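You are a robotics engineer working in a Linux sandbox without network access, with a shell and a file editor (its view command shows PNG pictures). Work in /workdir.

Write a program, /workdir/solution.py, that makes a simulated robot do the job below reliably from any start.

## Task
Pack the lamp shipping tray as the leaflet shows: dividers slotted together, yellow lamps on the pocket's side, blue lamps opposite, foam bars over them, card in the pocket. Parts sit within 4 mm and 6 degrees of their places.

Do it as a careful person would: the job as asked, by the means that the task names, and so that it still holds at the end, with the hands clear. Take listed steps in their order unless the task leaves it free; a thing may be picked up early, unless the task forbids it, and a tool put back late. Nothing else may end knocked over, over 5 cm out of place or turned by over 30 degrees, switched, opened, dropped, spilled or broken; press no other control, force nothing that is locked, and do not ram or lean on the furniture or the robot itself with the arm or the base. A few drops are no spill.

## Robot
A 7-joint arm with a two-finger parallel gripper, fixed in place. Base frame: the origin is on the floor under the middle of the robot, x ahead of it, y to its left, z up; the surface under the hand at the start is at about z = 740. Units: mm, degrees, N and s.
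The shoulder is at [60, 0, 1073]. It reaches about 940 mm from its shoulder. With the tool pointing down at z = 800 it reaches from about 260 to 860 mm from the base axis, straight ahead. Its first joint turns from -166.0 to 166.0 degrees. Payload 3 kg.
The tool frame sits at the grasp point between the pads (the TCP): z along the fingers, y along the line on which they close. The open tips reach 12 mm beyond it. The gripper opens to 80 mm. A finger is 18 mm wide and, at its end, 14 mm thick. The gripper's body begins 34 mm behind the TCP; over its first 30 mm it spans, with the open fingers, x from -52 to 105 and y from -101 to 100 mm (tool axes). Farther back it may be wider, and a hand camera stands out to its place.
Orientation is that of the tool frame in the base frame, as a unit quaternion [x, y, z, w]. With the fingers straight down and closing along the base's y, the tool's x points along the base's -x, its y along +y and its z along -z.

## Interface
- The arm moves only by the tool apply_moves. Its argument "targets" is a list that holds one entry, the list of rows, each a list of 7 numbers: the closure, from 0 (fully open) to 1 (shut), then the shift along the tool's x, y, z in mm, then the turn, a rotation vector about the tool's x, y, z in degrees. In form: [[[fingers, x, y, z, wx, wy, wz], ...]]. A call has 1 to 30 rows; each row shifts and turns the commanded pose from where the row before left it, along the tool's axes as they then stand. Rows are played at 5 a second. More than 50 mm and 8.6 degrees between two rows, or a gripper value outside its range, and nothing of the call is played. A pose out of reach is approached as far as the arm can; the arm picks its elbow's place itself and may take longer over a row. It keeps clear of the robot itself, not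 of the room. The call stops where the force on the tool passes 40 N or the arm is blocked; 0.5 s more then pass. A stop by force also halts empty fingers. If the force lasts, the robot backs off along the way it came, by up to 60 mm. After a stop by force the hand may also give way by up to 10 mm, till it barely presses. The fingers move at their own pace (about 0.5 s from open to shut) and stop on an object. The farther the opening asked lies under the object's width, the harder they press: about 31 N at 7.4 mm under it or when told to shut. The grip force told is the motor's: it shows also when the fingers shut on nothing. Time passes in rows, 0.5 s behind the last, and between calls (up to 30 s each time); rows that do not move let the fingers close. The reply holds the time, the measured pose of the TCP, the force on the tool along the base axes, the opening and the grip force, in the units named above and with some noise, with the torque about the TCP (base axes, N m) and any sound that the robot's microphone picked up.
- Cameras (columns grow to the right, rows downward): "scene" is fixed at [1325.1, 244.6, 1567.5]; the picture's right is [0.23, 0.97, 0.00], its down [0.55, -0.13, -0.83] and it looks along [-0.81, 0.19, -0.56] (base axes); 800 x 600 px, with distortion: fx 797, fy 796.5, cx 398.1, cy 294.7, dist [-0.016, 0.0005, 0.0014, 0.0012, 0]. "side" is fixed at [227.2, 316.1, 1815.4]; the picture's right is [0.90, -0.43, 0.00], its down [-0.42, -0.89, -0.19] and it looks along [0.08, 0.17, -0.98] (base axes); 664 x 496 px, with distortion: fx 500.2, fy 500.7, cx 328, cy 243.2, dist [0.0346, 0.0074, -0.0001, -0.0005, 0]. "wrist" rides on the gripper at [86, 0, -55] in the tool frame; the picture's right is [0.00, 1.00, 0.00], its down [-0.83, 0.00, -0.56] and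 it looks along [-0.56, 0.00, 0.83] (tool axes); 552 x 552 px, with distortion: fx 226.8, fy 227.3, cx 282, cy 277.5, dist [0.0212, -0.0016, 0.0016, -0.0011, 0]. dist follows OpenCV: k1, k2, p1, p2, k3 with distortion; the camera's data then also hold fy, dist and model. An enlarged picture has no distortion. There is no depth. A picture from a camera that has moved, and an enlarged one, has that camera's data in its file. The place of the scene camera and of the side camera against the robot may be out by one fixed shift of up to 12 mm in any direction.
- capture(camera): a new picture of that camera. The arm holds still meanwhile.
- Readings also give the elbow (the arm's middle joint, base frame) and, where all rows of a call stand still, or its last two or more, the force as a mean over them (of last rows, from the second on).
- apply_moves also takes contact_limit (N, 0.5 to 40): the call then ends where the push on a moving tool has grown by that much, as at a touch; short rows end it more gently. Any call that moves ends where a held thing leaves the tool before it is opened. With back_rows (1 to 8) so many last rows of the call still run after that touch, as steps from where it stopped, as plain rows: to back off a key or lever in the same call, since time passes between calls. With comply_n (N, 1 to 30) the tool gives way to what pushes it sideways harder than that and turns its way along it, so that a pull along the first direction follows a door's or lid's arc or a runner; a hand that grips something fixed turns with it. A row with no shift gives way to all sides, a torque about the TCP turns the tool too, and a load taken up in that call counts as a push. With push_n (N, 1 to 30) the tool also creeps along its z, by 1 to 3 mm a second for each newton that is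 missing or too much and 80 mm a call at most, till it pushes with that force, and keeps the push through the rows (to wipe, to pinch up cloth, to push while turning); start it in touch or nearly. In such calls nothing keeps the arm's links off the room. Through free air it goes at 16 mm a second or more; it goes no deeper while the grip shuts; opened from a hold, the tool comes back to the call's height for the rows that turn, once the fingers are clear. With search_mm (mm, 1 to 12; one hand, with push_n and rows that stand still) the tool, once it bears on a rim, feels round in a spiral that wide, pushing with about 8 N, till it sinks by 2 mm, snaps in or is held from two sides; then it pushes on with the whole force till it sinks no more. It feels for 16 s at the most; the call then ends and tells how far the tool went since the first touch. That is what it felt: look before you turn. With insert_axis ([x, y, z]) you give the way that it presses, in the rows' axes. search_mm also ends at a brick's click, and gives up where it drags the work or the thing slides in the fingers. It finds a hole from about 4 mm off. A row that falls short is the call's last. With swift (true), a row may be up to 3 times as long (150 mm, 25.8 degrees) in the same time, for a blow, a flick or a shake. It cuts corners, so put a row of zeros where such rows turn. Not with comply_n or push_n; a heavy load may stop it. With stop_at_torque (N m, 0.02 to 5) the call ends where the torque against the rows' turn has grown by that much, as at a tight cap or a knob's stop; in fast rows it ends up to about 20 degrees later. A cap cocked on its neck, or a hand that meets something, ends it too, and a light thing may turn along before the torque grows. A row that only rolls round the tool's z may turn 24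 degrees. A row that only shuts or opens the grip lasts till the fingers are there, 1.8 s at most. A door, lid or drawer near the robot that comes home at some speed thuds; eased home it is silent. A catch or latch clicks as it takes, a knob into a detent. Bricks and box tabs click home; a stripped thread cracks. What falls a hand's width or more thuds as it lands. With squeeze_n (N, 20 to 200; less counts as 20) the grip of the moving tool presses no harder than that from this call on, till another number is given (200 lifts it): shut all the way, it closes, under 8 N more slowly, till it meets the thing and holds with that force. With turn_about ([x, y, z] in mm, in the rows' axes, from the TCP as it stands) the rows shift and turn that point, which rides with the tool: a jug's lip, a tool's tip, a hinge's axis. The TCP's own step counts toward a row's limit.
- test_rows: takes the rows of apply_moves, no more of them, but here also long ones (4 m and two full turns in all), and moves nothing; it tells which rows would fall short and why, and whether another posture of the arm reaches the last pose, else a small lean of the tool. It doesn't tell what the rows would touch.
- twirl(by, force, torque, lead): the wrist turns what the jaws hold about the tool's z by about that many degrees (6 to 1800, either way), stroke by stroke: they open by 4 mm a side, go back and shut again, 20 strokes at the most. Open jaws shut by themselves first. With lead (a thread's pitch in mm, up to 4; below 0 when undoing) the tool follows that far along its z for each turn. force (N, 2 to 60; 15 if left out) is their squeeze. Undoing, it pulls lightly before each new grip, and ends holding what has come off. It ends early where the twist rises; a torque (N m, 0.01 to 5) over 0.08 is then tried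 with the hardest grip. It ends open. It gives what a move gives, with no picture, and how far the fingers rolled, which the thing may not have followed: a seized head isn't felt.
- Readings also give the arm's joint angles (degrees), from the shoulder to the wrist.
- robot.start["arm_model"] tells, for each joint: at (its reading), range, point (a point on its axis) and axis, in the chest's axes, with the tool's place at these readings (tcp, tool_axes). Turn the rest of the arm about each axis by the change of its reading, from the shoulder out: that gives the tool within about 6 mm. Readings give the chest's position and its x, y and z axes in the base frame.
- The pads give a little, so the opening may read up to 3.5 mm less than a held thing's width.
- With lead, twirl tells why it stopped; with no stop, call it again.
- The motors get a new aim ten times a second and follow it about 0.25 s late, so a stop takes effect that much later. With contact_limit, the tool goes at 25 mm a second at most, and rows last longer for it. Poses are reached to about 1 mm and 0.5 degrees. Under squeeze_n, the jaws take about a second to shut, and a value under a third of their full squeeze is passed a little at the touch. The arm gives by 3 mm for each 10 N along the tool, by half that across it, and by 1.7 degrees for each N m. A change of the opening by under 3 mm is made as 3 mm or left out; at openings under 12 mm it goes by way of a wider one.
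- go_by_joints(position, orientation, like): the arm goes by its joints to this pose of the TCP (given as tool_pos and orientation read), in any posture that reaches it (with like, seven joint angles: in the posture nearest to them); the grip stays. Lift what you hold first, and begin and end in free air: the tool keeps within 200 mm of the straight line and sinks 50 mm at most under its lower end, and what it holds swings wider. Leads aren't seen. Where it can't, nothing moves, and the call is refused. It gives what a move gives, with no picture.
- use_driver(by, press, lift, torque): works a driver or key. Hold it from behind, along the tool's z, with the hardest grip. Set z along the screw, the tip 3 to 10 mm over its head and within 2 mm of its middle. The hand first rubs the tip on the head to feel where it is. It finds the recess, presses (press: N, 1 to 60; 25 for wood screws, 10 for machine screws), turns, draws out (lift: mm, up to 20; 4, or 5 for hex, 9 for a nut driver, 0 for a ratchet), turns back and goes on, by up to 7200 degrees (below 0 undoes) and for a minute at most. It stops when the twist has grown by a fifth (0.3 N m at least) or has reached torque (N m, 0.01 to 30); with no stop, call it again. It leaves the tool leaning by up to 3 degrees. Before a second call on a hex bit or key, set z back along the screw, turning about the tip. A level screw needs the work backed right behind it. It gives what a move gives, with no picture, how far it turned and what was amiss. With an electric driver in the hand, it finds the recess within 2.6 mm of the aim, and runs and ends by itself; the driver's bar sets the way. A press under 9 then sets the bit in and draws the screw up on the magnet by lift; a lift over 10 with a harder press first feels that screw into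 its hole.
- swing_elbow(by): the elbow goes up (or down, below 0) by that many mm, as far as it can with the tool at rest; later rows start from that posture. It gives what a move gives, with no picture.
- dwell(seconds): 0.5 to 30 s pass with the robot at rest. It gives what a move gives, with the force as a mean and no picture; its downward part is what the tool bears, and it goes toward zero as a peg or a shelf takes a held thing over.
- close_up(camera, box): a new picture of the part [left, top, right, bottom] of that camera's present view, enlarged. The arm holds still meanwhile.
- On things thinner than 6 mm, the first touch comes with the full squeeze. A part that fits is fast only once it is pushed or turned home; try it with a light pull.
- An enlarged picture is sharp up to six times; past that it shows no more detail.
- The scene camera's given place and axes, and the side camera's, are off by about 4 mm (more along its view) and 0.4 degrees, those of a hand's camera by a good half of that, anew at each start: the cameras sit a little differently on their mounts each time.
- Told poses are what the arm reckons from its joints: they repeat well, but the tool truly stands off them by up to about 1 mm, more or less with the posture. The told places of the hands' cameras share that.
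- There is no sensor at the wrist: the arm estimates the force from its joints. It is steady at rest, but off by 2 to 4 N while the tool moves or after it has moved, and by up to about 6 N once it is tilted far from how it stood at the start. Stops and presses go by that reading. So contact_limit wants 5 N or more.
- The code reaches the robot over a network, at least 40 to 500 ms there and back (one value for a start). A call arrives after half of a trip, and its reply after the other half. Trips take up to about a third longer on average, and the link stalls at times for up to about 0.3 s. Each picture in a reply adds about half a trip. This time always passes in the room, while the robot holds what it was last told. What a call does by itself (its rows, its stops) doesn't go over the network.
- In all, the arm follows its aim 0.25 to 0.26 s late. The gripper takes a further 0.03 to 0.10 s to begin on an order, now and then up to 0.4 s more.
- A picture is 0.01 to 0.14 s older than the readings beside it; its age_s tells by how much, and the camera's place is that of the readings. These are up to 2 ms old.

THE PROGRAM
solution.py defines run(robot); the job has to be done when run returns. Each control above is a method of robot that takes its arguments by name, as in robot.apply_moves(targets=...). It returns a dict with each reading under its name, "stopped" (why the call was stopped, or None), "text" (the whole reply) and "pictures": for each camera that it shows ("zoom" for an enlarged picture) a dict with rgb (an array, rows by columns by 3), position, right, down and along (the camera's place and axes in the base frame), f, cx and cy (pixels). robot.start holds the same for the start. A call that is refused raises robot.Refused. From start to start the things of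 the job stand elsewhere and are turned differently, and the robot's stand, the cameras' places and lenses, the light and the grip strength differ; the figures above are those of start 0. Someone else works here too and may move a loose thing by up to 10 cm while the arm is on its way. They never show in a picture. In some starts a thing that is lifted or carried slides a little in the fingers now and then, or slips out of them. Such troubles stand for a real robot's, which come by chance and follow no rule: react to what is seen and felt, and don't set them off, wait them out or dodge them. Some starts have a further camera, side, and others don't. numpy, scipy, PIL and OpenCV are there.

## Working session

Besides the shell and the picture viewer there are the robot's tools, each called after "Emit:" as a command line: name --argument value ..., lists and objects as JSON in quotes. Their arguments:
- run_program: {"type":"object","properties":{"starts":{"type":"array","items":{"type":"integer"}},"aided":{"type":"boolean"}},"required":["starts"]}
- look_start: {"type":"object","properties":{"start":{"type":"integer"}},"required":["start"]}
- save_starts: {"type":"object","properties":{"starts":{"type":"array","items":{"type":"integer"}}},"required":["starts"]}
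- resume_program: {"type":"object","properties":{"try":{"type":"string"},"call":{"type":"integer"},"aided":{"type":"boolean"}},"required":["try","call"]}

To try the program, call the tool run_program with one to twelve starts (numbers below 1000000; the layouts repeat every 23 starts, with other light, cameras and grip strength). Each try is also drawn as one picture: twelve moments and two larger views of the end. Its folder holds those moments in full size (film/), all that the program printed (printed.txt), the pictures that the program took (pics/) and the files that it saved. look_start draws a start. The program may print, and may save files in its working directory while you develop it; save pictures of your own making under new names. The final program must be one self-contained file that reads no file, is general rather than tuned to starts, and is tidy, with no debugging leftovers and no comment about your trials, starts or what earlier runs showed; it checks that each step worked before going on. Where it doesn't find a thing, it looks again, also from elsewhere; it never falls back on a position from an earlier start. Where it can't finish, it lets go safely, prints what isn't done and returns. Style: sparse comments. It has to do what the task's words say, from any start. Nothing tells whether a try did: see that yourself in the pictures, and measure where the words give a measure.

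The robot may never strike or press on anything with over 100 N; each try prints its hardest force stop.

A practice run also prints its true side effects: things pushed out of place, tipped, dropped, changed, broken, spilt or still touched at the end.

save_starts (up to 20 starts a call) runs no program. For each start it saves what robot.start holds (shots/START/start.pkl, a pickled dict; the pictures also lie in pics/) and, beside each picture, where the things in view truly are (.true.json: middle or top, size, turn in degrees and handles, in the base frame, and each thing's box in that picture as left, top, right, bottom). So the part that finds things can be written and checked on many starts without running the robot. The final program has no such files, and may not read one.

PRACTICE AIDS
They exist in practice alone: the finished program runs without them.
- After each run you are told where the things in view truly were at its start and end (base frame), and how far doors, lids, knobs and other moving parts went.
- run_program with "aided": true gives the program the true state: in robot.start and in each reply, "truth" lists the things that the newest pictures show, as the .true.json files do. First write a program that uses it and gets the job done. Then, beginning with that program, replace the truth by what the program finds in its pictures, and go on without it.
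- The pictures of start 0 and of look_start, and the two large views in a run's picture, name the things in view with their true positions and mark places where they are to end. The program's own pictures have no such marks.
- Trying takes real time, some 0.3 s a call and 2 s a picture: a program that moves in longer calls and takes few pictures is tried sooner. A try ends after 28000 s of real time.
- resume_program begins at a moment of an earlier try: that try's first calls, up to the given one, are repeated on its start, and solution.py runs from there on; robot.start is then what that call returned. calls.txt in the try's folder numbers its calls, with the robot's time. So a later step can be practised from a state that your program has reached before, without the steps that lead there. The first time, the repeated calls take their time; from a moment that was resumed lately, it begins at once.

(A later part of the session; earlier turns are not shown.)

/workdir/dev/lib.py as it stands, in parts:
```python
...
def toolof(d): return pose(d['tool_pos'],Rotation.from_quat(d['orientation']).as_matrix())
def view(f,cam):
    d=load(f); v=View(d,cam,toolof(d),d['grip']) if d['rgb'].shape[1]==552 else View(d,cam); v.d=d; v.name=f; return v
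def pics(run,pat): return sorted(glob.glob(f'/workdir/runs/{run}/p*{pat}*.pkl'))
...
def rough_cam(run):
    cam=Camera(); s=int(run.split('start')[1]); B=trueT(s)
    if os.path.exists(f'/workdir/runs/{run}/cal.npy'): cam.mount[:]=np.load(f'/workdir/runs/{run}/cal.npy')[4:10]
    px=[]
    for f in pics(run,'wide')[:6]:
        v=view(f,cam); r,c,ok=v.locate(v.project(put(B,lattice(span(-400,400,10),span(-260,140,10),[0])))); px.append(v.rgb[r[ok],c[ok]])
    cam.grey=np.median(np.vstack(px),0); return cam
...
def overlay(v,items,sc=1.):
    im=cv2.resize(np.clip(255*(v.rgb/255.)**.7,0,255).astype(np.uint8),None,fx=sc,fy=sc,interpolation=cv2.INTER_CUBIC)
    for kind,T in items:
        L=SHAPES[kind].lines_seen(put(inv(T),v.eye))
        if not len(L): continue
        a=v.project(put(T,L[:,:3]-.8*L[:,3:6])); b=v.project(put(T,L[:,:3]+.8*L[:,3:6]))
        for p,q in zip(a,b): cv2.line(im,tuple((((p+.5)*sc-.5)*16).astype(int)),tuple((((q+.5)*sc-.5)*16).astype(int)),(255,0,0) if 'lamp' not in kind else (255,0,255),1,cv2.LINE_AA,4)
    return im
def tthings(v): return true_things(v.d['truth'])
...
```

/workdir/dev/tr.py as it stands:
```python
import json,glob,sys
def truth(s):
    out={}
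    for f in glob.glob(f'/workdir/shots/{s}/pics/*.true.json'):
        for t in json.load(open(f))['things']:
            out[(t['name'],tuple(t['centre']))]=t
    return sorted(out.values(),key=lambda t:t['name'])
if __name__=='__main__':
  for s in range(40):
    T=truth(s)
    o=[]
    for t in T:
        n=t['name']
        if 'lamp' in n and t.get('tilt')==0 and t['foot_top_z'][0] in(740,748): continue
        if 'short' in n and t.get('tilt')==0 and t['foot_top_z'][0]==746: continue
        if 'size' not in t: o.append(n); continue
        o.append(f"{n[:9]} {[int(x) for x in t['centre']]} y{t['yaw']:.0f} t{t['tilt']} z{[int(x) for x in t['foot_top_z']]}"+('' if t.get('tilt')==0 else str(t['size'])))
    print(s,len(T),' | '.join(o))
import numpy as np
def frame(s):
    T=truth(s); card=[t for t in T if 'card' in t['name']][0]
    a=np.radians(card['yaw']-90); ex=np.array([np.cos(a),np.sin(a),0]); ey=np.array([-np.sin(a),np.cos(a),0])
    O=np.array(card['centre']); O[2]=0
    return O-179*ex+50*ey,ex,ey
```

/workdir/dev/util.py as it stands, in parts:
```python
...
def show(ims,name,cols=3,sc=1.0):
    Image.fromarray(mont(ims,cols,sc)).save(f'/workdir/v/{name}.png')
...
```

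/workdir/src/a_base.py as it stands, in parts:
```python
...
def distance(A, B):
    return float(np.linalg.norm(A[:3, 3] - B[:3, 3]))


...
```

```bash
cd /workdir; cat src/d_cam.py src/e_fit.py
```

```text
# ---------------------------------------------------------------- pictures

# Hue, its tolerance, and the least and most strength of colour, all against the bench's grey.
HUES = {'wood': (-56, 17, .2, 1.15), 'yellow': (-80, 11, .7, 9), 'pink': (12, 30, .16, 9),
        'blue': (138, 24, .3, 9), 'green': (-141, 30, .2, 9)}
COLOURS = (*HUES, 'white', 'grey', 'dark')


def ramp(x, zero, one):
    return np.clip((x - zero) / (one - zero), 0, 1)


def blur(image, sigma):
    return cv2.GaussianBlur(image, (0, 0), sigma)


class Camera:
    """What is learnt of a camera: the correction to its told pose and the bench's colour in it."""

    def __init__(self):
        self.mount, self.grey = np.zeros(6), np.full(3, 100.)


class View:
    def __init__(self, picture, camera, tool=None, width=80.):
        self.rgb, self.camera = picture['rgb'], camera
        u, _, vt = np.linalg.svd(np.transpose([picture[k] for k in ('right', 'down', 'along')]))
        self.told = pose(picture['position'], u @ vt)
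        self.f = np.array([picture['f'], picture.get('fy', picture['f'])])
        self.centre = np.array([picture['cx'], picture['cy']])
        self.dist = picture.get('dist')
        self.size = np.array(self.rgb.shape[1::-1])
        self.open = np.ones(self.rgb.shape[:2], np.uint8)
        self.edge_maps = {}
        if tool is not None:
            for box in hand_boxes(width)[5:] + [[-1.], [1.]]:
                self.open[self.outline(put(tool, lattice(*box.T)))] = 0
            body = lattice([23], span(-100, 100, 20), (-60, -33))
            self.open[self.outline(put(tool, body))] = 0

    @property
    def T(self):
        return self.told @ shift(*self.camera.mount[:3]) @ turn(self.camera.mount[3:])

    @property
    def eye(self):
        return self.T[:3, 3]

    def pixels(self, q):
        """Pixels of points given in the camera's frame."""
        depth = np.maximum(q[..., 2], 1e-3)
        x, y = np.clip(q[..., 0] / depth, -2.5, 2.5), np.clip(q[..., 1] / depth, -2.5, 2.5)
        if self.dist is not None:
            k1, k2, p1, p2, _ = self.dist
            r = x * x + y * y
            g = 1 + r * (k1 + r * k2)
            x, y = (x * g + 2 * p1 * x * y + p2 * (r + 2 * x * x),
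                    y * g + 2 * p2 * x * y + p1 * (r + 2 * y * y))
        return np.stack([x, y], axis=-1) * self.f.astype(q.dtype) + self.centre.astype(q.dtype)

    def project(self, points):
        return self.pixels(put(inv(self.T), points))

    def locate(self, uv):
        """Rows and columns of the pixels, and which of them show the room."""
        u, v = np.moveaxis(np.clip(uv + .5, 0, self.size - 1).astype(np.int32), -1, 0)
        inside = (u > 2) & (v > 2) & (u < self.size[0] - 3) & (v < self.size[1] - 3)
        return v, u, inside & (self.open[v, u] > 0)

    def outline(self, points):
        mask = np.zeros_like(self.open)
        cv2.fillConvexPoly(mask, cv2.convexHull(np.round(self.project(points)).astype(np.int32)), 1)
        return mask > 0

    def logs(self, floor):
        return np.log((self.rgb / self.camera.grey + floor).astype(np.float32) / (1 + floor))

    def colours(self):
        red, light, blue = np.moveaxis(blur(self.logs(.05), .9), -1, 0)
        hue, strength = np.degrees(np.arctan2(blue - light, red - light)), np.hypot(red - light, blue - light)
        maps = [ramp(abs(wrap(hue - h)), 1.3 * spread, .7 * spread) * ramp(strength, .7 * least, 1.2 * least)
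                * ramp(strength, 1.2 * most, .9 * most) for h, spread, least, most in HUES.values()]
        plain = ramp(strength, .24, .14)
        maps += [plain * ramp(light, 0, .3), plain * ramp(light, -1.9, -1.3),
                 ramp(strength, .45, .3) * ramp(light, -.35, -.65)]
        return np.stack(maps, axis=-1)

    def edges(self, sigma):
        """Twice the direction of the edges near each pixel, as a vector of length 1 on a clear one."""
        sigma = 1.3 ** np.round(np.log(max(sigma, .9)) / np.log(1.3))
        if sigma not in self.edge_maps:
            self.edge_maps[sigma] = blur(self.thin_edges, sigma) * np.float32(2.5 * sigma)
        return self.edge_maps[sigma]

    def thin_edges(self):
        smooth = blur(self.logs(.14), float(np.clip(self.f[0] / 400, .7, 1.6)))
        mean = smooth.mean(axis=2, keepdims=True)
        smooth = np.concatenate([mean, .9 * (smooth - mean)], axis=2)
        gx, gy = (cv2.Sobel(smooth, -1, *order, scale=1 / 8) for order in ((1, 0), (0, 1)))
        double = np.stack([(gx * gx - gy * gy).sum(axis=2), 2 * (gx * gy).sum(axis=2)], axis=-1)
        strength = np.sqrt(np.linalg.norm(double, axis=2))
        across = np.arctan2(double[..., 1], double[..., 0]) / 2
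        v, u = np.indices(strength.shape, np.float32)
        sides = [cv2.remap(strength, u + s * np.cos(across), v + s * np.sin(across), cv2.INTER_LINEAR)
                 for s in (-1, 1)]
        bend = np.maximum(2 * strength - sides[0] - sides[1], 1e-6)
        crest = np.maximum(0, 1 - abs(sides[1] - sides[0]) / (2 * bend))
        floor = max(.004, 1.5 * np.median(strength))
        weight = crest * ramp(strength, floor, 3.5 * floor) * cv2.erode(self.open, np.ones((3, 3)))
        return (unit(double) * weight[..., None]).astype(np.float32)

    def discount(self, colour, points):
        """Takes a thing that is known already out of the map of its colour."""
        near = cv2.dilate(self.outline(points).astype(np.uint8), np.ones((3, 3))) > 0
        self.colours[near, COLOURS.index(colour)] = 0


# ---------------------------------------------------------------- what things look like

def line(a, b, normals=(Z, Z), step=8., weight=1.):
    """Samples of an edge: point, direction, the normals of its two faces, and weight."""
    a, b = np.array(a, float), np.array(b, float)
    n = max(1, round(np.linalg.norm(b - a) / step))
    return [np.r_[a + (b - a) * (k + .5) / n, unit(b - a), *normals, weight] for k in range(n)]


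def loop(points, normal=Z, **options):
    return [row for a, b in zip(points, np.roll(points, -1, axis=0))
            for row in line(a, b, (normal, normal), **options)]


def rectangle(x, y, z, half_x, half_y):
    return np.array([(x + i * half_x, y + j * half_y, z) for i, j in ((-1, -1), (1, -1), (1, 1), (-1, 1))])


def prism(outline, axis, depth, step=8., across=1.):
    """The edges of a flat shape, given anticlockwise about the axis, and of its thickness."""
    outline = np.array(outline, float)
    ends = np.roll(outline, -1, axis=0)
    outward = unit(np.cross(ends - outline, axis))
    rows, half = [], axis * depth / 2
    for k, (a, b) in enumerate(zip(outline, ends)):
        for side in (-1, 1):
            rows += line(a + side * half, b + side * half, (outward[k], side * axis), step)
        rows += line(a - half, a + half, (outward[k - 1], outward[k]), step, across)
    return rows


def patch(points, normal, colour, weight):
    """Surface points that should show a colour, or with a weight below 0 should not."""
    points = np.reshape(points, (-1, 3))
    normals = np.broadcast_to(normal, points.shape)
    return [np.r_[p, n, COLOURS.index(colour), weight / len(points)] for p, n in zip(points, normals)]


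def rim_points(x, y, z, half_x, half_y, step=20.):
    return np.array(loop(rectangle(x, y, z, half_x, half_y), step=step))[:, :3]


class Shape:
    def __init__(self, colour, lines, patches):
        self.colour, self.lines, self.patches = colour, np.array(lines), np.array(patches)

    def lines_seen(self, eye):
        rays = unit(eye - self.lines[:, :3])
        facing = np.maximum(*(np.sum(rays * self.lines[:, k:k + 3], axis=1) for k in (6, 9)))
        return self.lines[facing > .03]


class LampShape(Shape):
    PROFILE = np.array([(-55, 12.3), (-36, 12.6), (-28, 14.5), (-18, 15.9), (13, 16), (44, 16),
                        (49, 15.1), (53, 12.8), (56, 8.7), (57, 4)])
    BAND = (-35, 13)

    def __init__(self, colour):
        def surface(*heights):
            return np.vstack([ring(np.interp(z, *self.PROFILE.T), z, 8) for z in heights])

        band, cap, screw = surface(-29, -19, -9, 0, 9), surface(18, 30, 42), surface(-50, -41)
        rings = [row for z in self.BAND for a, b in itertools.pairwise(
                     np.resize(ring(np.interp(z, *self.PROFILE.T), z, 20), (21, 3)))
                 for row in line(a, b, [unit((a + b) * [1, 1, 0])] * 2)]
        super().__init__(colour, rings,
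                         [row for points, name, weight in ((band, colour, 1), (cap, colour, -.6), (cap, 'grey', .3),
                                                           (screw, colour, -.25))
                          for row in patch(points, unit(points * [1, 1, 0]), name, weight)])

    def lines_seen(self, eye):
        """The rings of the coloured band, and the outline as it is seen from the eye."""
        z = np.r_[span(-54, 42, 6), 46, 49, 51.5, 53.5, 55, 56.2]
        r, slope = np.interp(z, *self.PROFILE.T), np.gradient(np.interp(z, *self.PROFILE.T), z)
        cos = (r + slope * (eye[2] - z)) / max(np.hypot(*eye[:2]), 1e-3)
        rows = []
        for side in (-1, 1):
            a = np.arctan2(eye[1], eye[0]) + side * np.arccos(np.clip(cos, -1, 1))
            points = np.stack([r * np.cos(a), r * np.sin(a), z], axis=1)
            points = points[:np.count_nonzero(abs(cos) < 1) + 1] if abs(cos[0]) < 1 else points[:0]
            rows += [row for p, q in itertools.pairwise(points) for row in line(p, q, step=6)]
        return np.vstack([super().lines_seen(eye), *rows])


def plate_shape(kind, colour):
    length, thick, height = SIZE[kind]
    x, z, cut = length / 2, height / 2, 0 if kind == 'card' else 3
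    slots = {'long divider': GROOVES, 'short divider': (0,), 'card': ()}[kind]
    notch = [(5.2, 0), (2.75, -5), (2.75, -26), (-2.75, -26), (-2.75, -5), (-5.2, 0)]
    upper = [(x, z - cut), (x - cut, z), *[(s + dx, z + dz) for s in slots[::-1] for dx, dz in notch],
             (cut - x, z), (-x, z - cut)]
    outline = np.array(list(dict.fromkeys(upper + [(-x, cut - z), (cut - x, -z), (x - cut, -z), (x, cut - z)])))
    outline = outline * (-1 if kind == 'short divider' else 1)
    face = lattice(span(10 - x, x - 10, 27) if kind == 'card' else np.arange(-x + 8, x, 18), [0], span(8 - z, z - 8, 17))
    face = face[[all(abs(p[0] - s) > 6 for s in slots) for p in face]]
    around = rim_points(0, 0, 0, x + 6, z + 6)[:, [0, 2, 1]]
    patches = [row for side in (-1, 1) for row in patch(face + side * thick / 2 * Y, side * Y, colour, 1)
               + patch(around, side * Y, colour, -.2 if colour == 'grey' else -.7)]
    patches += patch(lattice(np.arange(-x + 8, x, 18), [0], [z]), Z, colour, .15)
    return Shape(colour, prism(np.insert(outline, 1, 0, axis=1), -Y, thick, across=3), patches)


def bar_shape():
    lines = prism(rectangle(0, 0, 0, 106, 23.5), Z, 18)
    patches = []
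    for side in (-1, 1):
        for x in CELLS:
            lines += loop(rectangle(x, 0, 9 * side, 20, 20), side * Z, step=10, weight=.6)
        solid = np.vstack([rim_points(0, 0, 9 * side, 103, 21), lattice(GROOVES, (-10, 0, 10), [9 * side])])
        patches += (patch(solid, side * Z, 'pink', 1) + patch(lattice(CELLS, [0], [0]), side * Z, 'pink', -.3)
                    + patch(rim_points(0, 0, 0, 116, 34), side * Z, 'pink', -.6)
                    + patch(lattice(span(-100, 100, 25), [23.5 * side], [0]), side * Y, 'pink', .3))
    return Shape('pink', lines, patches)


def tray_shape():
    (ox, oy), (ix, iy) = TRAY_OUTER, TRAY_INNER
    lines = loop(rectangle(0, 0, RIM, ox, oy), step=5)
    for side in (-1, 1):
        for x in CELLS:
            lines += line((x - 19, side * iy, RIM), (x + 19, side * iy, RIM), step=5)
        for y in (-35, 35):
            lines += line((side * ix, y - 26, RIM), (side * ix, y + 26, RIM), step=5)
    walls = [row for side in (-1, 1)
             for row in patch(lattice(span(-105, 105, 35), [side * oy], (30, 55)), side * Y, 'wood', .3)
             + patch(lattice([side * ox], span(-60, 60, 30), (30, 55)), side * X, 'wood', .2)]
    return Shape('wood', lines,
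                 walls + patch(rim_points(0, 0, RIM, ox - 5, oy - 5, 30), Z, 'wood', 1)
                 + patch(lattice((-54, 0, 54), (-12, 0, 12), [45]), Z, 'dark', .7)
                 + patch(lattice((-54, 0, 54), (-12, 0, 12), [45]), Z, 'wood', -.5)
                 + patch(rim_points(0, 0, 0, ox + 25, oy + 30, 40), Z, 'wood', -.4))


def pocket_shape():
    return Shape('grey', line((-91, -83, 62.5), (-19, -83, 62.5), step=3)
                 + line((-91, -85, 62), (-19, -85, 62), step=3),
                 patch(lattice(span(-85, -25, 10), [-82.5], (35, 45, 55)), -Y, 'grey', 1))


def slab_shape(half_x, half_y, z, colour, holes=()):
    lines = loop(rectangle(0, 0, z, half_x, half_y))
    for x, y in holes:
        lines += loop(rectangle(x, y, z, 17.5, 17.5), step=12)
    return Shape(colour, lines, patch(rim_points(0, 0, z, half_x - 8, half_y - 8), Z, colour, 1)
                 + patch(rim_points(0, 0, 0, half_x + 14, half_y + 14), Z, colour, -.8))


LEAFLET_LEAN = turn(X, 60)
RACK_HOLES = lattice((-33.5, 33.5), (-96, -32, 32, 96))
STAND_SLOTS = (-66, -33, 0, 33, 66)


def leaflet_shape():
    def leaning(points):
        return put(LEAFLET_LEAN, points)

    normal = LEAFLET_LEAN[:3, 2]
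    return Shape('white', loop(leaning(rectangle(0, 148.5, 0, 210, 148.5)), normal, step=12),
                 patch(leaning(rim_points(0, 148.5, 0, 202, 140, 30)), normal, 'white', 1)
                 + patch(leaning(rim_points(0, 148.5, 0, 224, 162, 30)), normal, 'white', -1))


SHAPES = {'long divider': plate_shape('long divider', 'wood'), 'card': plate_shape('card', 'green'),
          'short divider': plate_shape('short divider', 'grey'), 'foam bar': bar_shape(),
          'blue lamp': LampShape('blue'), 'yellow lamp': LampShape('yellow'),
          'tray': tray_shape(), 'pocket': pocket_shape(), 'leaflet': leaflet_shape(),
          'stand': slab_shape(84.5, 70, 6, 'wood'), 'rack': slab_shape(59.5, 128, 30, 'dark', RACK_HOLES)}


# ---------------------------------------------------------------- fitting shapes to pictures

RANDOM = np.random.default_rng(0)


def in_camera(view, poses, vectors, points=True):
    C = (inv(view.T) @ poses).astype(np.float32)
    turned = vectors.astype(np.float32) @ C[:, :3, :3].transpose(0, 2, 1)
    return turned + C[:, None, :3, 3] if points else turned


def colour_score(shape, views, poses):
    """About 1 where the shape's colours are seen as they should be."""
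    if len(poses) > 8000:
        return np.concatenate([colour_score(shape, views, part) for part in np.array_split(poses, 4)])
    P = shape.patches
    colour, weight = P[:, 6].astype(int), P[:, 7].astype(np.float32)
    total, most = 0, .25
    for view in views:
        q, normals = in_camera(view, poses, P[:, :3]), in_camera(view, poses, P[:, 3:6], False)
        v, u, seen = view.locate(view.pixels(q))
        counts = seen * ramp(-np.einsum('ijk,ijk->ij', normals, unit(q)), .02, .3)
        total = total + (view.colours[v, u, colour] * counts) @ weight
        most = most + counts @ np.maximum(weight, 0)
    return total / most


def edge_score(lines, views, poses, slack):
    """The share of the lines, one set for each view, that have an edge within slack mm."""
    total, most = 0, 3.
    for L, view in zip(lines, views):
        if not len(L):
            continue
        q = in_camera(view, poses, L[:, :3])
        uv = view.pixels(q)
        along = view.pixels(q + in_camera(view, poses, L[:, 3:6], False)) - uv
        scale = view.f[0] / np.maximum(q[..., 2], 30)
        length = np.maximum(np.linalg.norm(along, axis=-1), 1e-6)
        dx, dy = along[..., 0] / length, along[..., 1] / length
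        found = cv2.remap(view.edges(slack * np.median(scale)), uv, None, cv2.INTER_LINEAR)
        support = np.maximum(found[..., 0] * (dy * dy - dx * dx) - 2 * found[..., 1] * dx * dy, 0)
        counts = view.locate(uv)[2] * np.minimum(1, 1.5 * length / scale) * L[:, 12]
        total, most = total + (1.3 * np.tanh(support) * counts).sum(axis=1), most + counts.sum(axis=1)
    return total / most


def moves(steps):
    """Poses from rows of shift and rotation vector."""
    T = np.tile(np.eye(4), (len(steps), 1, 1))
    T[:, :3, :3], T[:, :3, 3] = Rotation.from_rotvec(steps[:, 3:], degrees=True).as_matrix(), steps[:, :3]
    return T


def climb(score, start, spread, rounds):
    """Maximises a score of rows of numbers by drawing ever closer round the best ones."""
    free = np.flatnonzero(spread)
    best, mean, cover = start, start[free], np.diag(np.square(spread[free]))
    for _ in range(rounds):
        rows = np.tile(best, (40 + 25 * len(free), 1))
        rows[1:, free] = RANDOM.multivariate_normal(mean, cover, len(rows) - 1)
        elite = rows[np.argsort(-score(rows))[:6 + 2 * len(free)]]
        best, mean = elite[0], elite[:len(elite) // 2, free].mean(axis=0)
        cover = .8 * np.atleast_2d(np.cov(elite[:, free].T)) + .12 * cover
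    return best


class Fit:
    def __init__(self, T, colour, edges):
        self.T, self.colour, self.edges = T, colour, edges
        self.score = edges + .5 * colour


def judge(kind, views, T, slack=.4):
    shape = SHAPES[kind]
    lines = [shape.lines_seen(put(inv(T), view.eye)) for view in views]
    return Fit(T, float(colour_score(shape, views, T[None])[0]),
               float(np.ravel(edge_score(lines, views, T[None], slack))[0]))


def fit(kind, views, T, spread, frame=None, slacks=(2.5, 1., .3), doubt=.002):
    """Fits a shape near T. Spread: how far it may shift along and turn about the frame's axes."""
    shape, spread = SHAPES[kind], np.array(spread, float)
    frame = shift(*T[:3, 3]) if frame is None else frame
    row, rest = np.zeros(6), inv(frame) @ T
    for k, slack in enumerate(slacks):
        now = frame @ moves(row[None])[0] @ rest
        lines = [shape.lines_seen(put(inv(now), view.eye)) for view in views]

        def score(rows):
            poses = frame @ moves(rows) @ rest
            value = edge_score(lines, views, poses, slack) - doubt * np.sum((rows / (spread + 1e-9)) ** 2, axis=1)
            return value + .6 * colour_score(shape, views, poses) if k < len(slacks) - 1 else value

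        row = climb(score, row, spread * (1 if k == 0 else min(1, 1.2 * slacks[k - 1] / spread[:3].max())),
                    3 + np.count_nonzero(spread))
    return judge(kind, views, frame @ moves(row[None])[0] @ rest)
```

```bash
cd /workdir; cat dev/lib.py dev/truthlib.py dev/aided_job.py dev/cal2.py dev/util.py dev/mk_aided.sh; grep -n "class HandCamera" -A45 runs/009_start9/solution.py
```

```text
import sys,glob,pickle,time,os
sys.path.insert(0,'/workdir/dev')
for f in sorted(glob.glob('/workdir/src/*.py'))+['/workdir/dev/truthlib.py']:
    exec(compile(open(f).read(),f,'exec'))
from util import load,show
from tr import truth,frame
np.set_printoptions(suppress=True,linewidth=200,precision=2)
def toolof(d): return pose(d['tool_pos'],Rotation.from_quat(d['orientation']).as_matrix())
def view(f,cam):
    d=load(f); v=View(d,cam,toolof(d),d['grip']) if d['rgb'].shape[1]==552 else View(d,cam); v.d=d; v.name=f; return v
def pics(run,pat): return sorted(glob.glob(f'/workdir/runs/{run}/p*{pat}*.pkl'))
def trueT(s):
    O,ex,ey=frame(s); return pose([O[0],O[1],740],np.array([ex,ey,Z]).T)
def rough_cam(run):
    cam=Camera(); s=int(run.split('start')[1]); B=trueT(s)
    if os.path.exists(f'/workdir/runs/{run}/cal.npy'): cam.mount[:]=np.load(f'/workdir/runs/{run}/cal.npy')[4:10]
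    px=[]
    for f in pics(run,'wide')[:6]:
        v=view(f,cam); r,c,ok=v.locate(v.project(put(B,lattice(span(-400,400,10),span(-260,140,10),[0])))); px.append(v.rgb[r[ok],c[ok]])
    cam.grey=np.median(np.vstack(px),0); return cam
PAL=np.array([(150,90,30),(255,230,0),(255,90,170),(0,80,255),(0,200,0),(255,255,255),(0,0,0),(0,0,0),(90,110,110)],float)
def paint(v): return (np.clip(v.colours@PAL,0,255)*np.where(v.open,1,.3)[...,None]).astype(np.uint8)
def edgeim(v,s=1):
    e=v.edges(s); m=np.clip(np.linalg.norm(e,axis=2),0,1); h=(np.arctan2(e[...,1],e[...,0])%(2*np.pi))/(2*np.pi)*179
    return cv2.cvtColor(np.stack([h,np.full_like(h,200),m*255],-1).astype(np.uint8),cv2.COLOR_HSV2RGB)
def overlay(v,items,sc=1.):
    im=cv2.resize(np.clip(255*(v.rgb/255.)**.7,0,255).astype(np.uint8),None,fx=sc,fy=sc,interpolation=cv2.INTER_CUBIC)
    for kind,T in items:
        L=SHAPES[kind].lines_seen(put(inv(T),v.eye))
        if not len(L): continue
        a=v.project(put(T,L[:,:3]-.8*L[:,3:6])); b=v.project(put(T,L[:,:3]+.8*L[:,3:6]))
        for p,q in zip(a,b): cv2.line(im,tuple((((p+.5)*sc-.5)*16).astype(int)),tuple((((q+.5)*sc-.5)*16).astype(int)),(255,0,0) if 'lamp' not in kind else (255,0,255),1,cv2.LINE_AA,4)
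    return im
def tthings(v): return true_things(v.d['truth'])
def rel(B,T):
    D=inv(B)@T; return np.r_[D[:3,3],heading(D[:3,0]),angle(D[:3,2],Z)]


# DEV: truth helpers
KIND = {'long divider': 'long divider', 'short divider': 'short divider', 'green batch card': 'card',
        'yellow stick lamp': 'yellow lamp', 'blue stick lamp': 'blue lamp', 'pink foam bar': 'foam bar'}


def true_things(truth):
    out = []
    for t in truth:
        if t['name'] in KIND and 'size' in t:
            th = Thing(KIND[t['name']], shift(*t['centre']) @ turn(Z, t['yaw']))
            th.raw = t
            if not any(o.kind == th.kind and distance(o.T, th.T) < 3 for o in out):
                out.append(th)
    return out


def true_bench(truth):
    things = true_things(truth)
    card = [t for t in things if t.kind == 'card'][0]
    T = card.T @ turn(Z, -90) @ shift(-179, 50, 0)
    T[2, 3] = 740
    b = Bench(T)
    b.things = things
    b.front = -275
    leaf = lattice(span(-280, 350, 10), span(0, 297, 10), [0])
    b.fixtures = put(T, np.vstack([
        box_points((161, -120, 0), (330, 20, 6)), box_points((165, -72, 0), (325, -28, 30)),
        box_points((-294, -178, 0), (-175, 78, 30)), box_points((-480, 60, 0), (-395, 150, 110)),
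        np.stack([leaf[:, 0], 170 + .5 * leaf[:, 1], .866 * leaf[:, 1]], 1)[leaf[:, 0] > -200]]))
    g = lattice(span(-400, 385, 6), span(-272, 140, 6), [0])
    g = g[~((g[:, 0] > 155) & (g[:, 0] < 335) & (g[:, 1] > -125) & (g[:, 1] < 25))]
    g = g[~((g[:, 0] > -300) & (g[:, 0] < -170) & (g[:, 1] > -185) & (g[:, 1] < 85))]
    g = g[~((abs(g[:, 0]) < 135) & (abs(g[:, 1]) < 92))]
    b.bare = put(T, g)
    return b


# DEV: aided job
import pickle


class Spy:
    """Wraps the robot: keeps truth, saves pictures."""
    def __init__(self, robot):
        self.robot, self.start, self.truth, self.n, self.tag, self.last = robot, robot.start, robot.start.get('truth'), 0, '', robot.start
        self.Refused = robot.Refused
        self.calls = 0

    def __getattr__(self, name):
        def call(**kw):
            r = getattr(self.robot, name)(**kw)
            self.calls += 1
            if 'truth' in r:
                self.truth = r['truth']
            if 'tool_pos' in r:
                self.last = r
            if r.get('stopped'):
                if 'as was asked' not in r['stopped']:
                    print('   stop@%d:' % self.calls, r['stopped'][:60], np.round(r.get('wrist_force', 0), 1))
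            if 'ound' in r['text'] or 'heard' in r['text']:
                print('   sound:', [l for l in r['text'].split('\n') if 'ound' in l or 'heard' in l][:2])
            if name in ('capture', 'close_up'):
                d = dict(list(r['pictures'].values())[0])
                d.update(png=cv2.imencode('.png', d['rgb'][..., ::-1])[1].tobytes(), truth=r.get('truth'), call=self.calls,
                         tool_pos=self.last['tool_pos'], orientation=self.last['orientation'], grip=self.last['grip_width'])
                del d['rgb']
                pickle.dump(d, open('p%03d_%s.pkl' % (self.n, self.tag.replace(' ', '_')), 'wb'))
                self.n += 1
            return r
        return call


ENTRY = {'long divider': 42, 'short divider': 56, 'blue lamp': 34, 'yellow lamp': 34, 'foam bar': 44, 'card': 48}


def fmt(T):
    return '(%.1f %.1f %.1f | %.1f %.1f %.1f)' % (*T[:3, 3], *rotvec(T[:3, :3]))


class Job:
    def __init__(self, robot):
        self.spy = Spy(robot)
        self.arm = Arm(self.spy)
        self.camera = HandCamera(self.arm)
        self.bench = true_bench(robot.start['truth'])

    def take(self, tag, points=None):
        self.spy.tag = tag
        return self.camera.take(points)

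    def true(self, kind, near):
        c = [t for t in true_things(self.spy.truth) if t.kind == kind]
        return min(c, key=lambda t: distance(t.T, near), default=None)

    def travel(self, goal, thing=None, load=None):
        poses = Room(self.bench, thing).route(self.arm.T, goal, self.arm.width, load)
        if poses is None:
            raise Trouble('no way')
        if self.arm.follow(poses):
            raise Trouble('stopped on the way')
        self.arm.lift_elbow()

    def survey(self):
        B = self.bench.T
        az = heading(B[:3, 0])
        for x, y in ((-110, 60), (-330, 60), (-330, -170), (-110, -170), (110, -150), (330, -150)):
            for back in range(0, 300, 20):
                eye = put(B, (x, y, 385))
                eye -= unit((eye - SHOULDER) * [1, 1, 0]) * back
                T = self.camera.tool_pose(eye, az + 270, 22)
                if posture(T):
                    break
            self.arm.move(T)
            self.take('wide')
        for a, lean in ((0, 25), (330, -20), (270, 0), (225, -20), (180, 25)):
            R = fingers_down(az + a, lean)
            look = (R @ turn(Y, -20))[:3, 2]
            T = self.camera.tool_pose(put(B, (0, 0, 70)) - 230 * look, az + a, lean)
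            self.travel(T)
            self.take('cal', put(B, corners((250, 175, 0)) + (0, -4, 70)))

    def choose(self, kind):
        b, near = self.bench, self.arm.T
        best = Plan()
        for t in b.loose(kind):
            best = plan_packing(b, t, near, under=best.cost) or best
        best.packs = True
        if best.cost > 90:
            for t in b.loose(kind):
                p = plan_regrasp(b, t, near)
                if p and p.cost + 40 < best.cost:
                    best, p.packs = p, False
        if not best:
            raise Trouble('no plan for ' + kind)
        return best

    def pack(self, kind):
        arm, b = self.arm, self.bench
        for _ in range(4):
            plan = self.choose(kind)
            thing, hold = plan.thing, plan.hold
            self.thing = thing
            arm.closure = 1 - hold.approach / 80
            grasp = plan.source @ hold.G
            self.travel(raised(grasp, 70))
            self.take('pre ' + kind, put(thing.T, corners(np.add(SIZE[kind], 30))))
            t = self.true(kind, thing.T)
            if t and distance(t.T, thing.T) > 2:
                print('  MOVED', kind, fmt(inv(b.T) @ thing.T), '->', fmt(inv(b.T) @ t.T), t.raw['tilt'], 'call', self.spy.calls)
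                thing.T = t.T
                continue
            low = 12 + 8 + SIZE[kind][2] / 2 - hold.G[2, 3]
            arm.move(raised(grasp, low))
            self.take('low ' + kind, put(thing.T, corners(np.add(SIZE[kind], 16))))
            t = self.true(kind, thing.T)
            if t and distance(t.T, thing.T) > 2:
                print('  MOVED LOW', kind, fmt(inv(b.T) @ thing.T), '->', fmt(inv(b.T) @ t.T), t.raw['tilt'], 'call', self.spy.calls)
                thing.T = t.T
                continue
            break
        print(kind, 'packs' if plan.packs else 'STAGE', 'cost %.0f' % plan.cost, 'G', fmt(hold.G @ FINGERS_DOWN), 'from', (inv(b.T) @ thing.T)[:2, 3].round(), 'call', self.spy.calls)
        if arm.feel(grasp, 8, 3) and distance(arm.T, grasp) > 3:
            print('  touched on the way down', distance(arm.T, grasp))
            raise Trouble('touched')
        arm.grip(hold.shut)
        G = inv(plan.source) @ arm.T
        print('  width', arm.width, arm.squeeze, 'j', np.round(arm.joints).astype(int))
        if not (hold.shut + .5 < arm.width < hold.width + 3):
            arm.grip(hold.approach)
            arm.move(raised(arm.T, 80))
            raise Trouble('missed')
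        target = raised(plan.target, -DROP.get(kind, 0)) if plan.packs else plan.target
        entry = ENTRY[kind] if plan.packs else 15
        arm.feel(raised(arm.T, 10), 15)
        t = self.true(kind, thing.T)
        if t and distance(t.T, arm.T @ inv(G)) > 2:
            print('  lifted err', (inv(b.T)[:3, :3] @ (t.T[:3, 3] - (arm.T @ inv(G))[:3, 3])).round(1), 'tilt', t.raw['tilt'])
        high = raised(target, 85 if kind in LAMPS else 60)
        self.travel(high @ G, thing, (kind, G))
        self.take('hand ' + kind, put(arm.T @ inv(G), corners(SIZE[kind])))
        t = self.true(kind, high)
        if t:
            d = inv(b.T) @ t.T
            e = inv(b.T) @ arm.T @ inv(G)
            print('  in hand' + (' SLID' if distance(d, e) > 2 or t.raw['tilt'] > 1 else ''), 'err', (d[:3, 3] - e[:3, 3]).round(1), 'tool frame', (arm.T[:3, :3].T @ b.T[:3, :3] @ (d[:3, 3] - e[:3, 3])).round(1), 'tilt', t.raw['tilt'], 'yaw', round(heading(d[:3, 0])), 'w', arm.width, 'call', self.spy.calls)
            G = inv(shift(*(t.T[:3, 3] - (arm.T @ inv(G))[:3, 3])) @ arm.T @ inv(G)) @ arm.T if distance(d, e) > 2.5 else G
        if kind == 'card':
            off = -3.4 * b.T[:3, 1]
            arm.move(shift(*off) @ raised(target, 52) @ G)
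            arm.feel(shift(*off) @ raised(target, 45) @ G)
            arm.feel(raised(target, 43) @ G)
        else:
            arm.move(raised(target, entry) @ G)
            arm.settle(raised(target, entry) @ G)
        room = Room(b, thing)
        drop = next((d for d in range(-6, 19, 2) if room.clearance(raised(target, d) @ G, hold.release) > 2), 18)
        touched = arm.feel(raised(target, drop) @ G, 8)
        print('  down: aim', drop, 'touched', touched, 'at', fmt(inv(target) @ arm.T @ inv(G)), 'F', arm.force)
        arm.grip(hold.release)
        arm.feel(raised(arm.T, 22), 10)
        arm.move(raised(arm.T, 50))
        thing.T = target
        self.take('post ' + kind, put(target, corners(np.add(SIZE[kind], 20))))
        t = self.true(kind, target)
        if t:
            d = inv(b.T) @ t.T
            print('  rests', (d[:3, 3] - (inv(b.T) @ target)[:3, 3]).round(1), 'tilt', t.raw['tilt'], 'yaw', round(heading(d[:3, 0])), t.raw['foot_top_z'])

    def run(self):
        self.survey()
        self.bench.things = [t for t in self.bench.things if t.raw['tilt'] < 5]
        for kind in PLACES:
            for _ in range(6):
                if not self.bench.vacant(kind) or not self.bench.loose(kind):
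                    break
                try:
                    self.pack(kind)
                except Trouble as e:
                    print('TROUBLE', e, 'call', self.spy.calls, 'tool', fmt(inv(self.bench.T) @ self.arm.T @ FINGERS_DOWN), 'w', self.arm.width)
                    if 'no plan' in str(e):
                        break
                    self.arm.grip(60)
                    self.arm.move(raised(self.arm.T, max(10, 1040 - self.arm.T[2, 3])))
                    self.take('lost')
                    self.spy.tag = 'scene'
                    self.spy.capture(camera='scene')
                    for t in true_things(self.spy.truth):
                        if not any(o.kind == t.kind and distance(o.T, t.T) < 3 for o in self.bench.things):
                            print('  now', t.kind, fmt(inv(self.bench.T) @ t.T), t.raw['tilt'])
                            if t.kind == self.thing.kind:
                                self.thing.T = t.T
                                if t.raw['tilt'] > 8:
                                    self.bench.things.remove(self.thing)
        self.arm.move(raised(self.arm.T, 100))
        self.take('end')
        print('END', [k for k in PLACES if self.bench.vacant(k)])
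        print(' ' * 2500)


def run(robot):
    try:
        Job(robot).run()
    except Trouble as e:
        print('TROUBLE', e)
from fit0 import *
import glob,sys
from tr import frame
def calib(run,s):
    ds=[load(f) for f in sorted(glob.glob(f'/workdir/runs/{run}/p*_cal.pkl'))]
    fs=[d['rgb'][...,0].astype(np.float32)-d['rgb'][...,2] for d in ds]
    O,ex,ey=frame(s)
    x=np.array([O[0],O[1],810,np.degrees(np.arctan2(ex[1],ex[0])),0,0,0,0,0,0],float)
    E=tray([118.5,76.5,107.8,65.8,5.5])
    def model(x):
        R=Rot.from_euler('z',x[3],degrees=True).as_matrix()
        return E[:,:3]@R.T+x[:3],E[:,3:6]@R.T,E[:,6:]@R.T
    for reach in(10,6,3,2):
        H=[hits(Cam0(d,x[4:10]),f,*model(x),reach) for d,f in zip(ds,fs)]
        def res(x,sep=False):
            P=model(x)[0]
            r=[np.sum((Cam0(d,x[4:10]).project(P[ok])-h[ok])*n[ok],1) for d,(h,n,ok) in zip(ds,H)]
            return r if sep else np.concatenate(r)
        x=least_squares(res,x,loss='cauchy',f_scale=.5).x
    print(run,(x-[O[0],O[1],810,np.degrees(np.arctan2(ex[1],ex[0])),0,0,0,0,0,0]).round(2),[round(float(np.median(abs(r))),2) for r in res(x,True)])
    np.save(f'/workdir/runs/{run}/cal.npy',x)
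    return x
if __name__=='__main__':
    for r in sorted(glob.glob('/workdir/runs/00[789]*')):
        calib(r.split('/')[-1],int(r.split('start')[1]))
import pickle,numpy as np,cv2,sys
from PIL import Image
sys.path.insert(0,'/workdir/dev')
from mont import mont
def load(f):
    d=pickle.load(open(f,'rb'))
    if 'png' in d: d['rgb']=cv2.imdecode(np.frombuffer(d['png'],np.uint8),1)[...,::-1].copy()
    return d
def show(ims,name,cols=3,sc=1.0):
    Image.fromarray(mont(ims,cols,sc)).save(f'/workdir/v/{name}.png')
from scipy.spatial.transform import Rotation as Rot
class Cam0:
    def __init__(s,d,fix=np.zeros(6)):
        s.rgb=d['rgb']; R=np.array([d['right'],d['down'],d['along']],float)
        u,_,vt=np.linalg.svd(R); R=u@vt
        s.p=np.array(d['position'],float)+R.T@fix[:3]
        s.R=Rot.from_rotvec(fix[3:],degrees=True).as_matrix().T@R
        s.f=d['f']; s.fy=d.get('fy',d['f']); s.cx=d['cx']; s.cy=d['cy']; s.dist=np.array(d.get('dist',[0]*5),float)
    def project(s,P):
        q=(np.asarray(P,float)-s.p)@s.R.T
        x,y=q[...,0]/q[...,2],q[...,1]/q[...,2]
        k1,k2,p1,p2,k3=s.dist; r=x*x+y*y; g=1+r*(k1+r*(k2+r*k3))
        return np.stack([s.cx+s.f*(x*g+2*p1*x*y+p2*(r+2*x*x)), s.cy+s.fy*(y*g+p1*(r+2*y*y)+2*p2*x*y)],-1)
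    def plane(s,O,ex,ey,xr,yr,res):
        xs=np.arange(xr[0],xr[1],res); ys=np.arange(yr[1],yr[0],-res)
        P=np.array(O,float)+xs[None,:,None]*np.array(ex,float)+ys[:,None,None]*np.array(ey,float)
        uv=s.project(P).astype(np.float32)
        return cv2.remap(s.rgb,uv[...,0],uv[...,1],cv2.INTER_CUBIC)
def grid(im,xr,yr,res,step=10):
    im=im.copy()
    for x in np.arange(np.ceil(xr[0]/step)*step,xr[1],step):
        u=int(round((x-xr[0])/res)); cv2.line(im,(u,0),(u,8),(0,255,255),1); cv2.putText(im,f'{x:.0f}',(u-10,20),0,.35,(0,255,255),1)
        for y in np.arange(np.ceil(yr[0]/step)*step,yr[1],step):
            v=int(round((yr[1]-y)/res)); cv2.circle(im,(u,v),1,(0,255,255),-1)
    for y in np.arange(np.ceil(yr[0]/step)*step,yr[1],step):
        v=int(round((yr[1]-y)/res)); cv2.putText(im,f'{y:.0f}',(2,v+4),0,.35,(0,255,255),1)
    return im
cd /workdir; cat src/a_base.py src/b_arm.py src/c_plan.py src/d_cam.py dev/truthlib.py dev/aided_job.py > solution.py
536:class HandCamera:
537-    def __init__(self, arm):
538-        self.arm, self.mount = arm, np.zeros(6)
539-        self.full = View(arm.robot.start['pictures']['wrist'], self.mount)
540-        self.on_tool = inv(arm.T) @ self.full.told
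541-
542-    def tool_pose(self, eye, azimuth, lean):
543-        """The tool's pose that puts the camera at eye."""
544-        T = fingers_down(azimuth, lean)
545-        return shift(*(eye - (T @ self.on_tool)[:3, 3])) @ T
546-
547-    def take(self, points=None):
548-        """A picture, enlarged to the points if any are given."""
549-        side = self.full.rgb.shape[0]
550-        size = side
551-        if points is not None:
552-            uv = np.clip(self.full.project(points, self.arm.T @ self.on_tool), 0, side)
553-            size = int(np.clip(np.ptp(uv, axis=0).max() + 16, side / 4, side))
554-        if size > .85 * side:
555-            picture = self.arm.robot.capture(camera='wrist')['pictures']['wrist']
556-        else:
557-            left, top = np.clip((uv.min(axis=0) + uv.max(axis=0) - size) / 2, 0, side - size).astype(int)
558-            box = [int(left), int(top), int(left) + size, int(top) + size]
559-            picture = self.arm.robot.close_up(camera='wrist', box=box)['pictures']['zoom']
560-        return View(picture, self.mount, self.arm.T, self.arm.width)
561-
562-
563-# DEV: truth helpers
564-KIND = {'long divider': 'long divider', 'short divider': 'short divider', 'green batch card': 'card',
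565-        'yellow stick lamp': 'yellow lamp', 'blue stick lamp': 'blue lamp', 'pink foam bar': 'foam bar'}
566-
567-
568-def true_things(truth):
569-    out = []
570-    for t in truth:
571-        if t['name'] in KIND and 'size' in t:
572-            th = Thing(KIND[t['name']], shift(*t['centre']) @ turn(Z, t['yaw']))
573-            th.raw = t
574-            if not any(o.kind == th.kind and distance(o.T, th.T) < 3 for o in out):
575-                out.append(th)
576-    return out
577-
578-
579-def true_bench(truth):
580-    things = true_things(truth)
581-    card = [t for t in things if t.kind == 'card'][0]
```

```bash
cd /workdir; ls runs; ls runs/009_start6; cat shots/0/pics/000_scene.true.json | head -c 2500; ls shots/0 shots/0/pics
```

```text
003_start0
004_start0
005_start13
005_start8
006_start0
007_start0
008_start0
008_start2
009_start11
009_start4
009_start5
009_start6
009_start7
009_start9
cal.npy
calls.txt
film
film.png
p000_wide.pkl
p001_wide.pkl
p002_wide.pkl
p003_wide.pkl
p004_wide.pkl
p005_wide.pkl
p006_cal.pkl
p007_cal.pkl
p008_cal.pkl
p009_cal.pkl
p010_cal.pkl
p011_pre_long_divider.pkl
p012_low_long_divider.pkl
p013_hand_long_divider.pkl
p014_post_long_divider.pkl
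p015_pre_short_divider.pkl
p016_low_short_divider.pkl
p017_hand_short_divider.pkl
p018_post_short_divider.pkl
p019_pre_short_divider.pkl
p020_low_short_divider.pkl
p021_hand_short_divider.pkl
p022_post_short_divider.pkl
p023_pre_short_divider.pkl
p024_low_short_divider.pkl
p025_hand_short_divider.pkl
p026_post_short_divider.pkl
p027_pre_blue_lamp.pkl
p028_low_blue_lamp.pkl
p029_hand_blue_lamp.pkl
p030_post_blue_lamp.pkl
p031_pre_blue_lamp.pkl
p032_low_blue_lamp.pkl
p033_hand_blue_lamp.pkl
p034_post_blue_lamp.pkl
p035_pre_blue_lamp.pkl
p036_low_blue_lamp.pkl
p037_hand_blue_lamp.pkl
p038_post_blue_lamp.pkl
p039_pre_blue_lamp.pkl
p040_low_blue_lamp.pkl
p041_hand_blue_lamp.pkl
p042_post_blue_lamp.pkl
p043_pre_yellow_lamp.pkl
p044_low_yellow_lamp.pkl
p045_hand_yellow_lamp.pkl
p046_post_yellow_lamp.pkl
p047_pre_yellow_lamp.pkl
p048_low_yellow_lamp.pkl
p049_hand_yellow_lamp.pkl
p050_post_yellow_lamp.pkl
p051_pre_yellow_lamp.pkl
p052_low_yellow_lamp.pkl
p053_hand_yellow_lamp.pkl
p054_post_yellow_lamp.pkl
p055_pre_yellow_lamp.pkl
p056_low_yellow_lamp.pkl
p057_hand_yellow_lamp.pkl
p058_post_yellow_lamp.pkl
p059_pre_foam_bar.pkl
p060_low_foam_bar.pkl
p061_hand_foam_bar.pkl
p062_post_foam_bar.pkl
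p063_pre_foam_bar.pkl
p064_low_foam_bar.pkl
p065_hand_foam_bar.pkl
p066_post_foam_bar.pkl
p067_pre_foam_bar.pkl
p068_pre_foam_bar.pkl
p069_pre_foam_bar.pkl
p070_low_foam_bar.pkl
p071_hand_foam_bar.pkl
p072_post_foam_bar.pkl
p073_pre_card.pkl
p074_low_card.pkl
p075_hand_card.pkl
p076_post_card.pkl
p077_end.pkl
pics
printed.txt
solution.py
{"time_s": 0.0, "things": [{"name": "long divider", "centre": [669.0, 552.0, 765.0], "size": [227.0, 4.0, 50.0], "yaw": 88.0, "tilt": 0, "foot_top_z": [740.0, 790.0], "box": [432, 469, 604, 524]}, {"name": "short divider", "centre": [532.0, 570.0, 771.0], "size": [143.0, 4.0, 50.0], "yaw": 90.0, "tilt": 0, "foot_top_z": [746.0, 796.0], "box": [448, 398, 547, 441]}, {"name": "short divider", "centre": [565.0, 570.0, 771.0], "size": [143.0, 4.0, 50.0], "yaw": 90.0, "tilt": 0, "foot_top_z": [746.0, 796.0], "box": [455, 413, 555, 457]}, {"name": "short divider", "centre": [598.0, 570.0, 771.0], "size": [143.0, 4.0, 50.0], "yaw": 90.0, "tilt": 0, "foot_top_z": [746.0, 796.0], "box": [462, 429, 565, 475]}, {"name": "green batch card", "centre": [499.0, 570.0, 783.0], "size": [60.0, 2.0, 75.0], "yaw": 90.0, "tilt": 0, "foot_top_z": [746.0, 821.0], "box": [470, 374, 512, 409]}, {"name": "yellow stick lamp", "centre": [148.0, 733.0, 797.0], "size": [32.0, 32.0, 114.0], "yaw": -103.0, "tilt": 0, "foot_top_z": [740.0, 854.0], "box": [505, 224, 525, 279]}, {"name": "yellow stick lamp", "centre": [-9.0, 763.0, 797.0], "size": [32.0, 32.0, 114.0], "yaw": -6.0, "tilt": 0, "foot_top_z": [740.0, 854.0], "box": [493, 184, 511, 237]}, {"name": "yellow stick lamp", "centre": [129.0, 386.0, 797.0], "size": [32.0, 32.0, 114.0], "yaw": 116.0, "tilt": 0, "foot_top_z": [740.0, 854.0], "box": [315, 242, 335, 299]}, {"name": "yellow stick lamp", "centre": [81.0, 758.0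, 797.0], "size": [32.0, 32.0, 114.0], "yaw": 162.0, "tilt": 0, "foot_top_z": [740.0, 854.0], "box": [505, 206, 525, 244]}, {"name": "pink foam bar", "centre": [291.0, 392.0, 749.0], "size": [212.0, 47.0, 18.0], "yaw": 175.0, "tilt": 0, "foot_top_z": [740.0, 758.0], "box": [325, 305, 368, 395]}, {"name": "blue stick lamp", "centre": [-35.0, 566.0, 797.0], "size": [32.0, 32.0, 114.0], "yaw": 39.0, "tilt": 0, "foot_top_z": [740.0, 854.0], "box": [394, 189, 410, 242]}, {"name": "blue stick lamp", "centre": [-19.0, 675.0, 797.0], "size": [32.0, 32.0, 114.0], "yaw": 0.0, "tilt": 0, "foot_top_z": [740.0, 854.0], "box": [449, 187, 467, 236]}, {"name": "blue stick lamp", "centre": [52.0, 601.0, 805.0], "size": [32.0, 32.0, 114.0], "yaw": 0.0, "tilt": 0, "foot_top_z": [748.0, 862.0], "box": [422, 204, 440, 251]}, {"name": "blue stick lamp", "centre": [-34.0, 439.0, 797.0], "size": [32.0, 32.0, 114.0], "yaw": -53.0, "tilt": 0, "foot_top_z": [740.0, 854.0], "box": [330, 197, 348, 250]}, {"name": "pink foam bar", "centre": [341.0, shots/0:
pics
start.pkl

shots/0/pics:
000_scene.json
000_scene.png
000_scene.true.json
000_side.json
000_side.png
000_side.true.json
000_wrist.json
000_wrist.png
000_wrist.true.json
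```

View /workdir/start0/pics/000_scene.png

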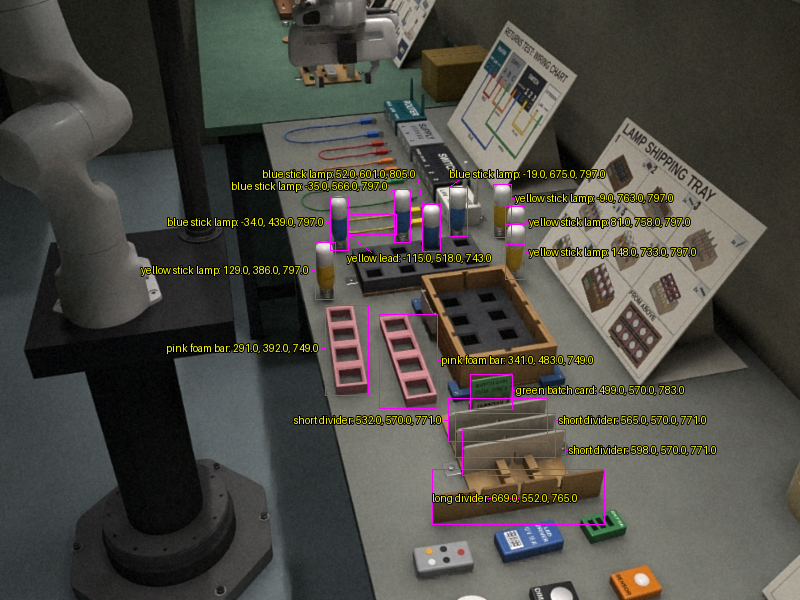

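```bash
cd /workdir; cat > dev/g1.py <<'E'
from lib import *
ims=[]
for run in ('009_start6','009_start7','009_start9'):
    cam=rough_cam(run)
    for pat,kind in (('hand_blue','blue lamp'),('pre_yellow','yellow lamp')):
        f=pics(run,pat)[1]; v=view(f,cam)
        tool=toolof(v.d)
        t=min([t for t in tthings(v) if t.kind==kind],key=lambda t:distance(t.T,tool))
        F=fit(kind,[v],t.T,(2,2,0,0,0,0))
        print(run,pat,(F.T-t.T)[:3,3],F.edges,F.colour, v.f)
        ims.append(overlay(v,[(kind,F.T)]))
show(ims,'g1',3,1.0)
E
cd dev; python3 g1.py
```

```text
009_start6 hand_blue [0.63 0.16 0.  ] 0.5799530599966902 0.3547530174255371 [566.7 566.7]
009_start6 pre_yellow [ 0.13 -1.21  0.  ] 0.6677162522833551 0.38438284397125244 [661.4 661.4]
009_start7 hand_blue [2.69 1.72 0.  ] 0.5017388166719515 0.588995635509491 [566.7 566.7]
009_start7 pre_yellow [0.66 3.28 0.  ] 0.5255839969424013 0.3222624659538269 [622.2 622.2]
009_start9 hand_blue [1.18 1.37 0.  ] 0.6276473479071669 0.5777922868728638 [569.3 569.3]
009_start9 pre_yellow [-0.74  2.81  0.  ] 0.6115733482993432 0.3833153545856476 [661.4 661.4]
```

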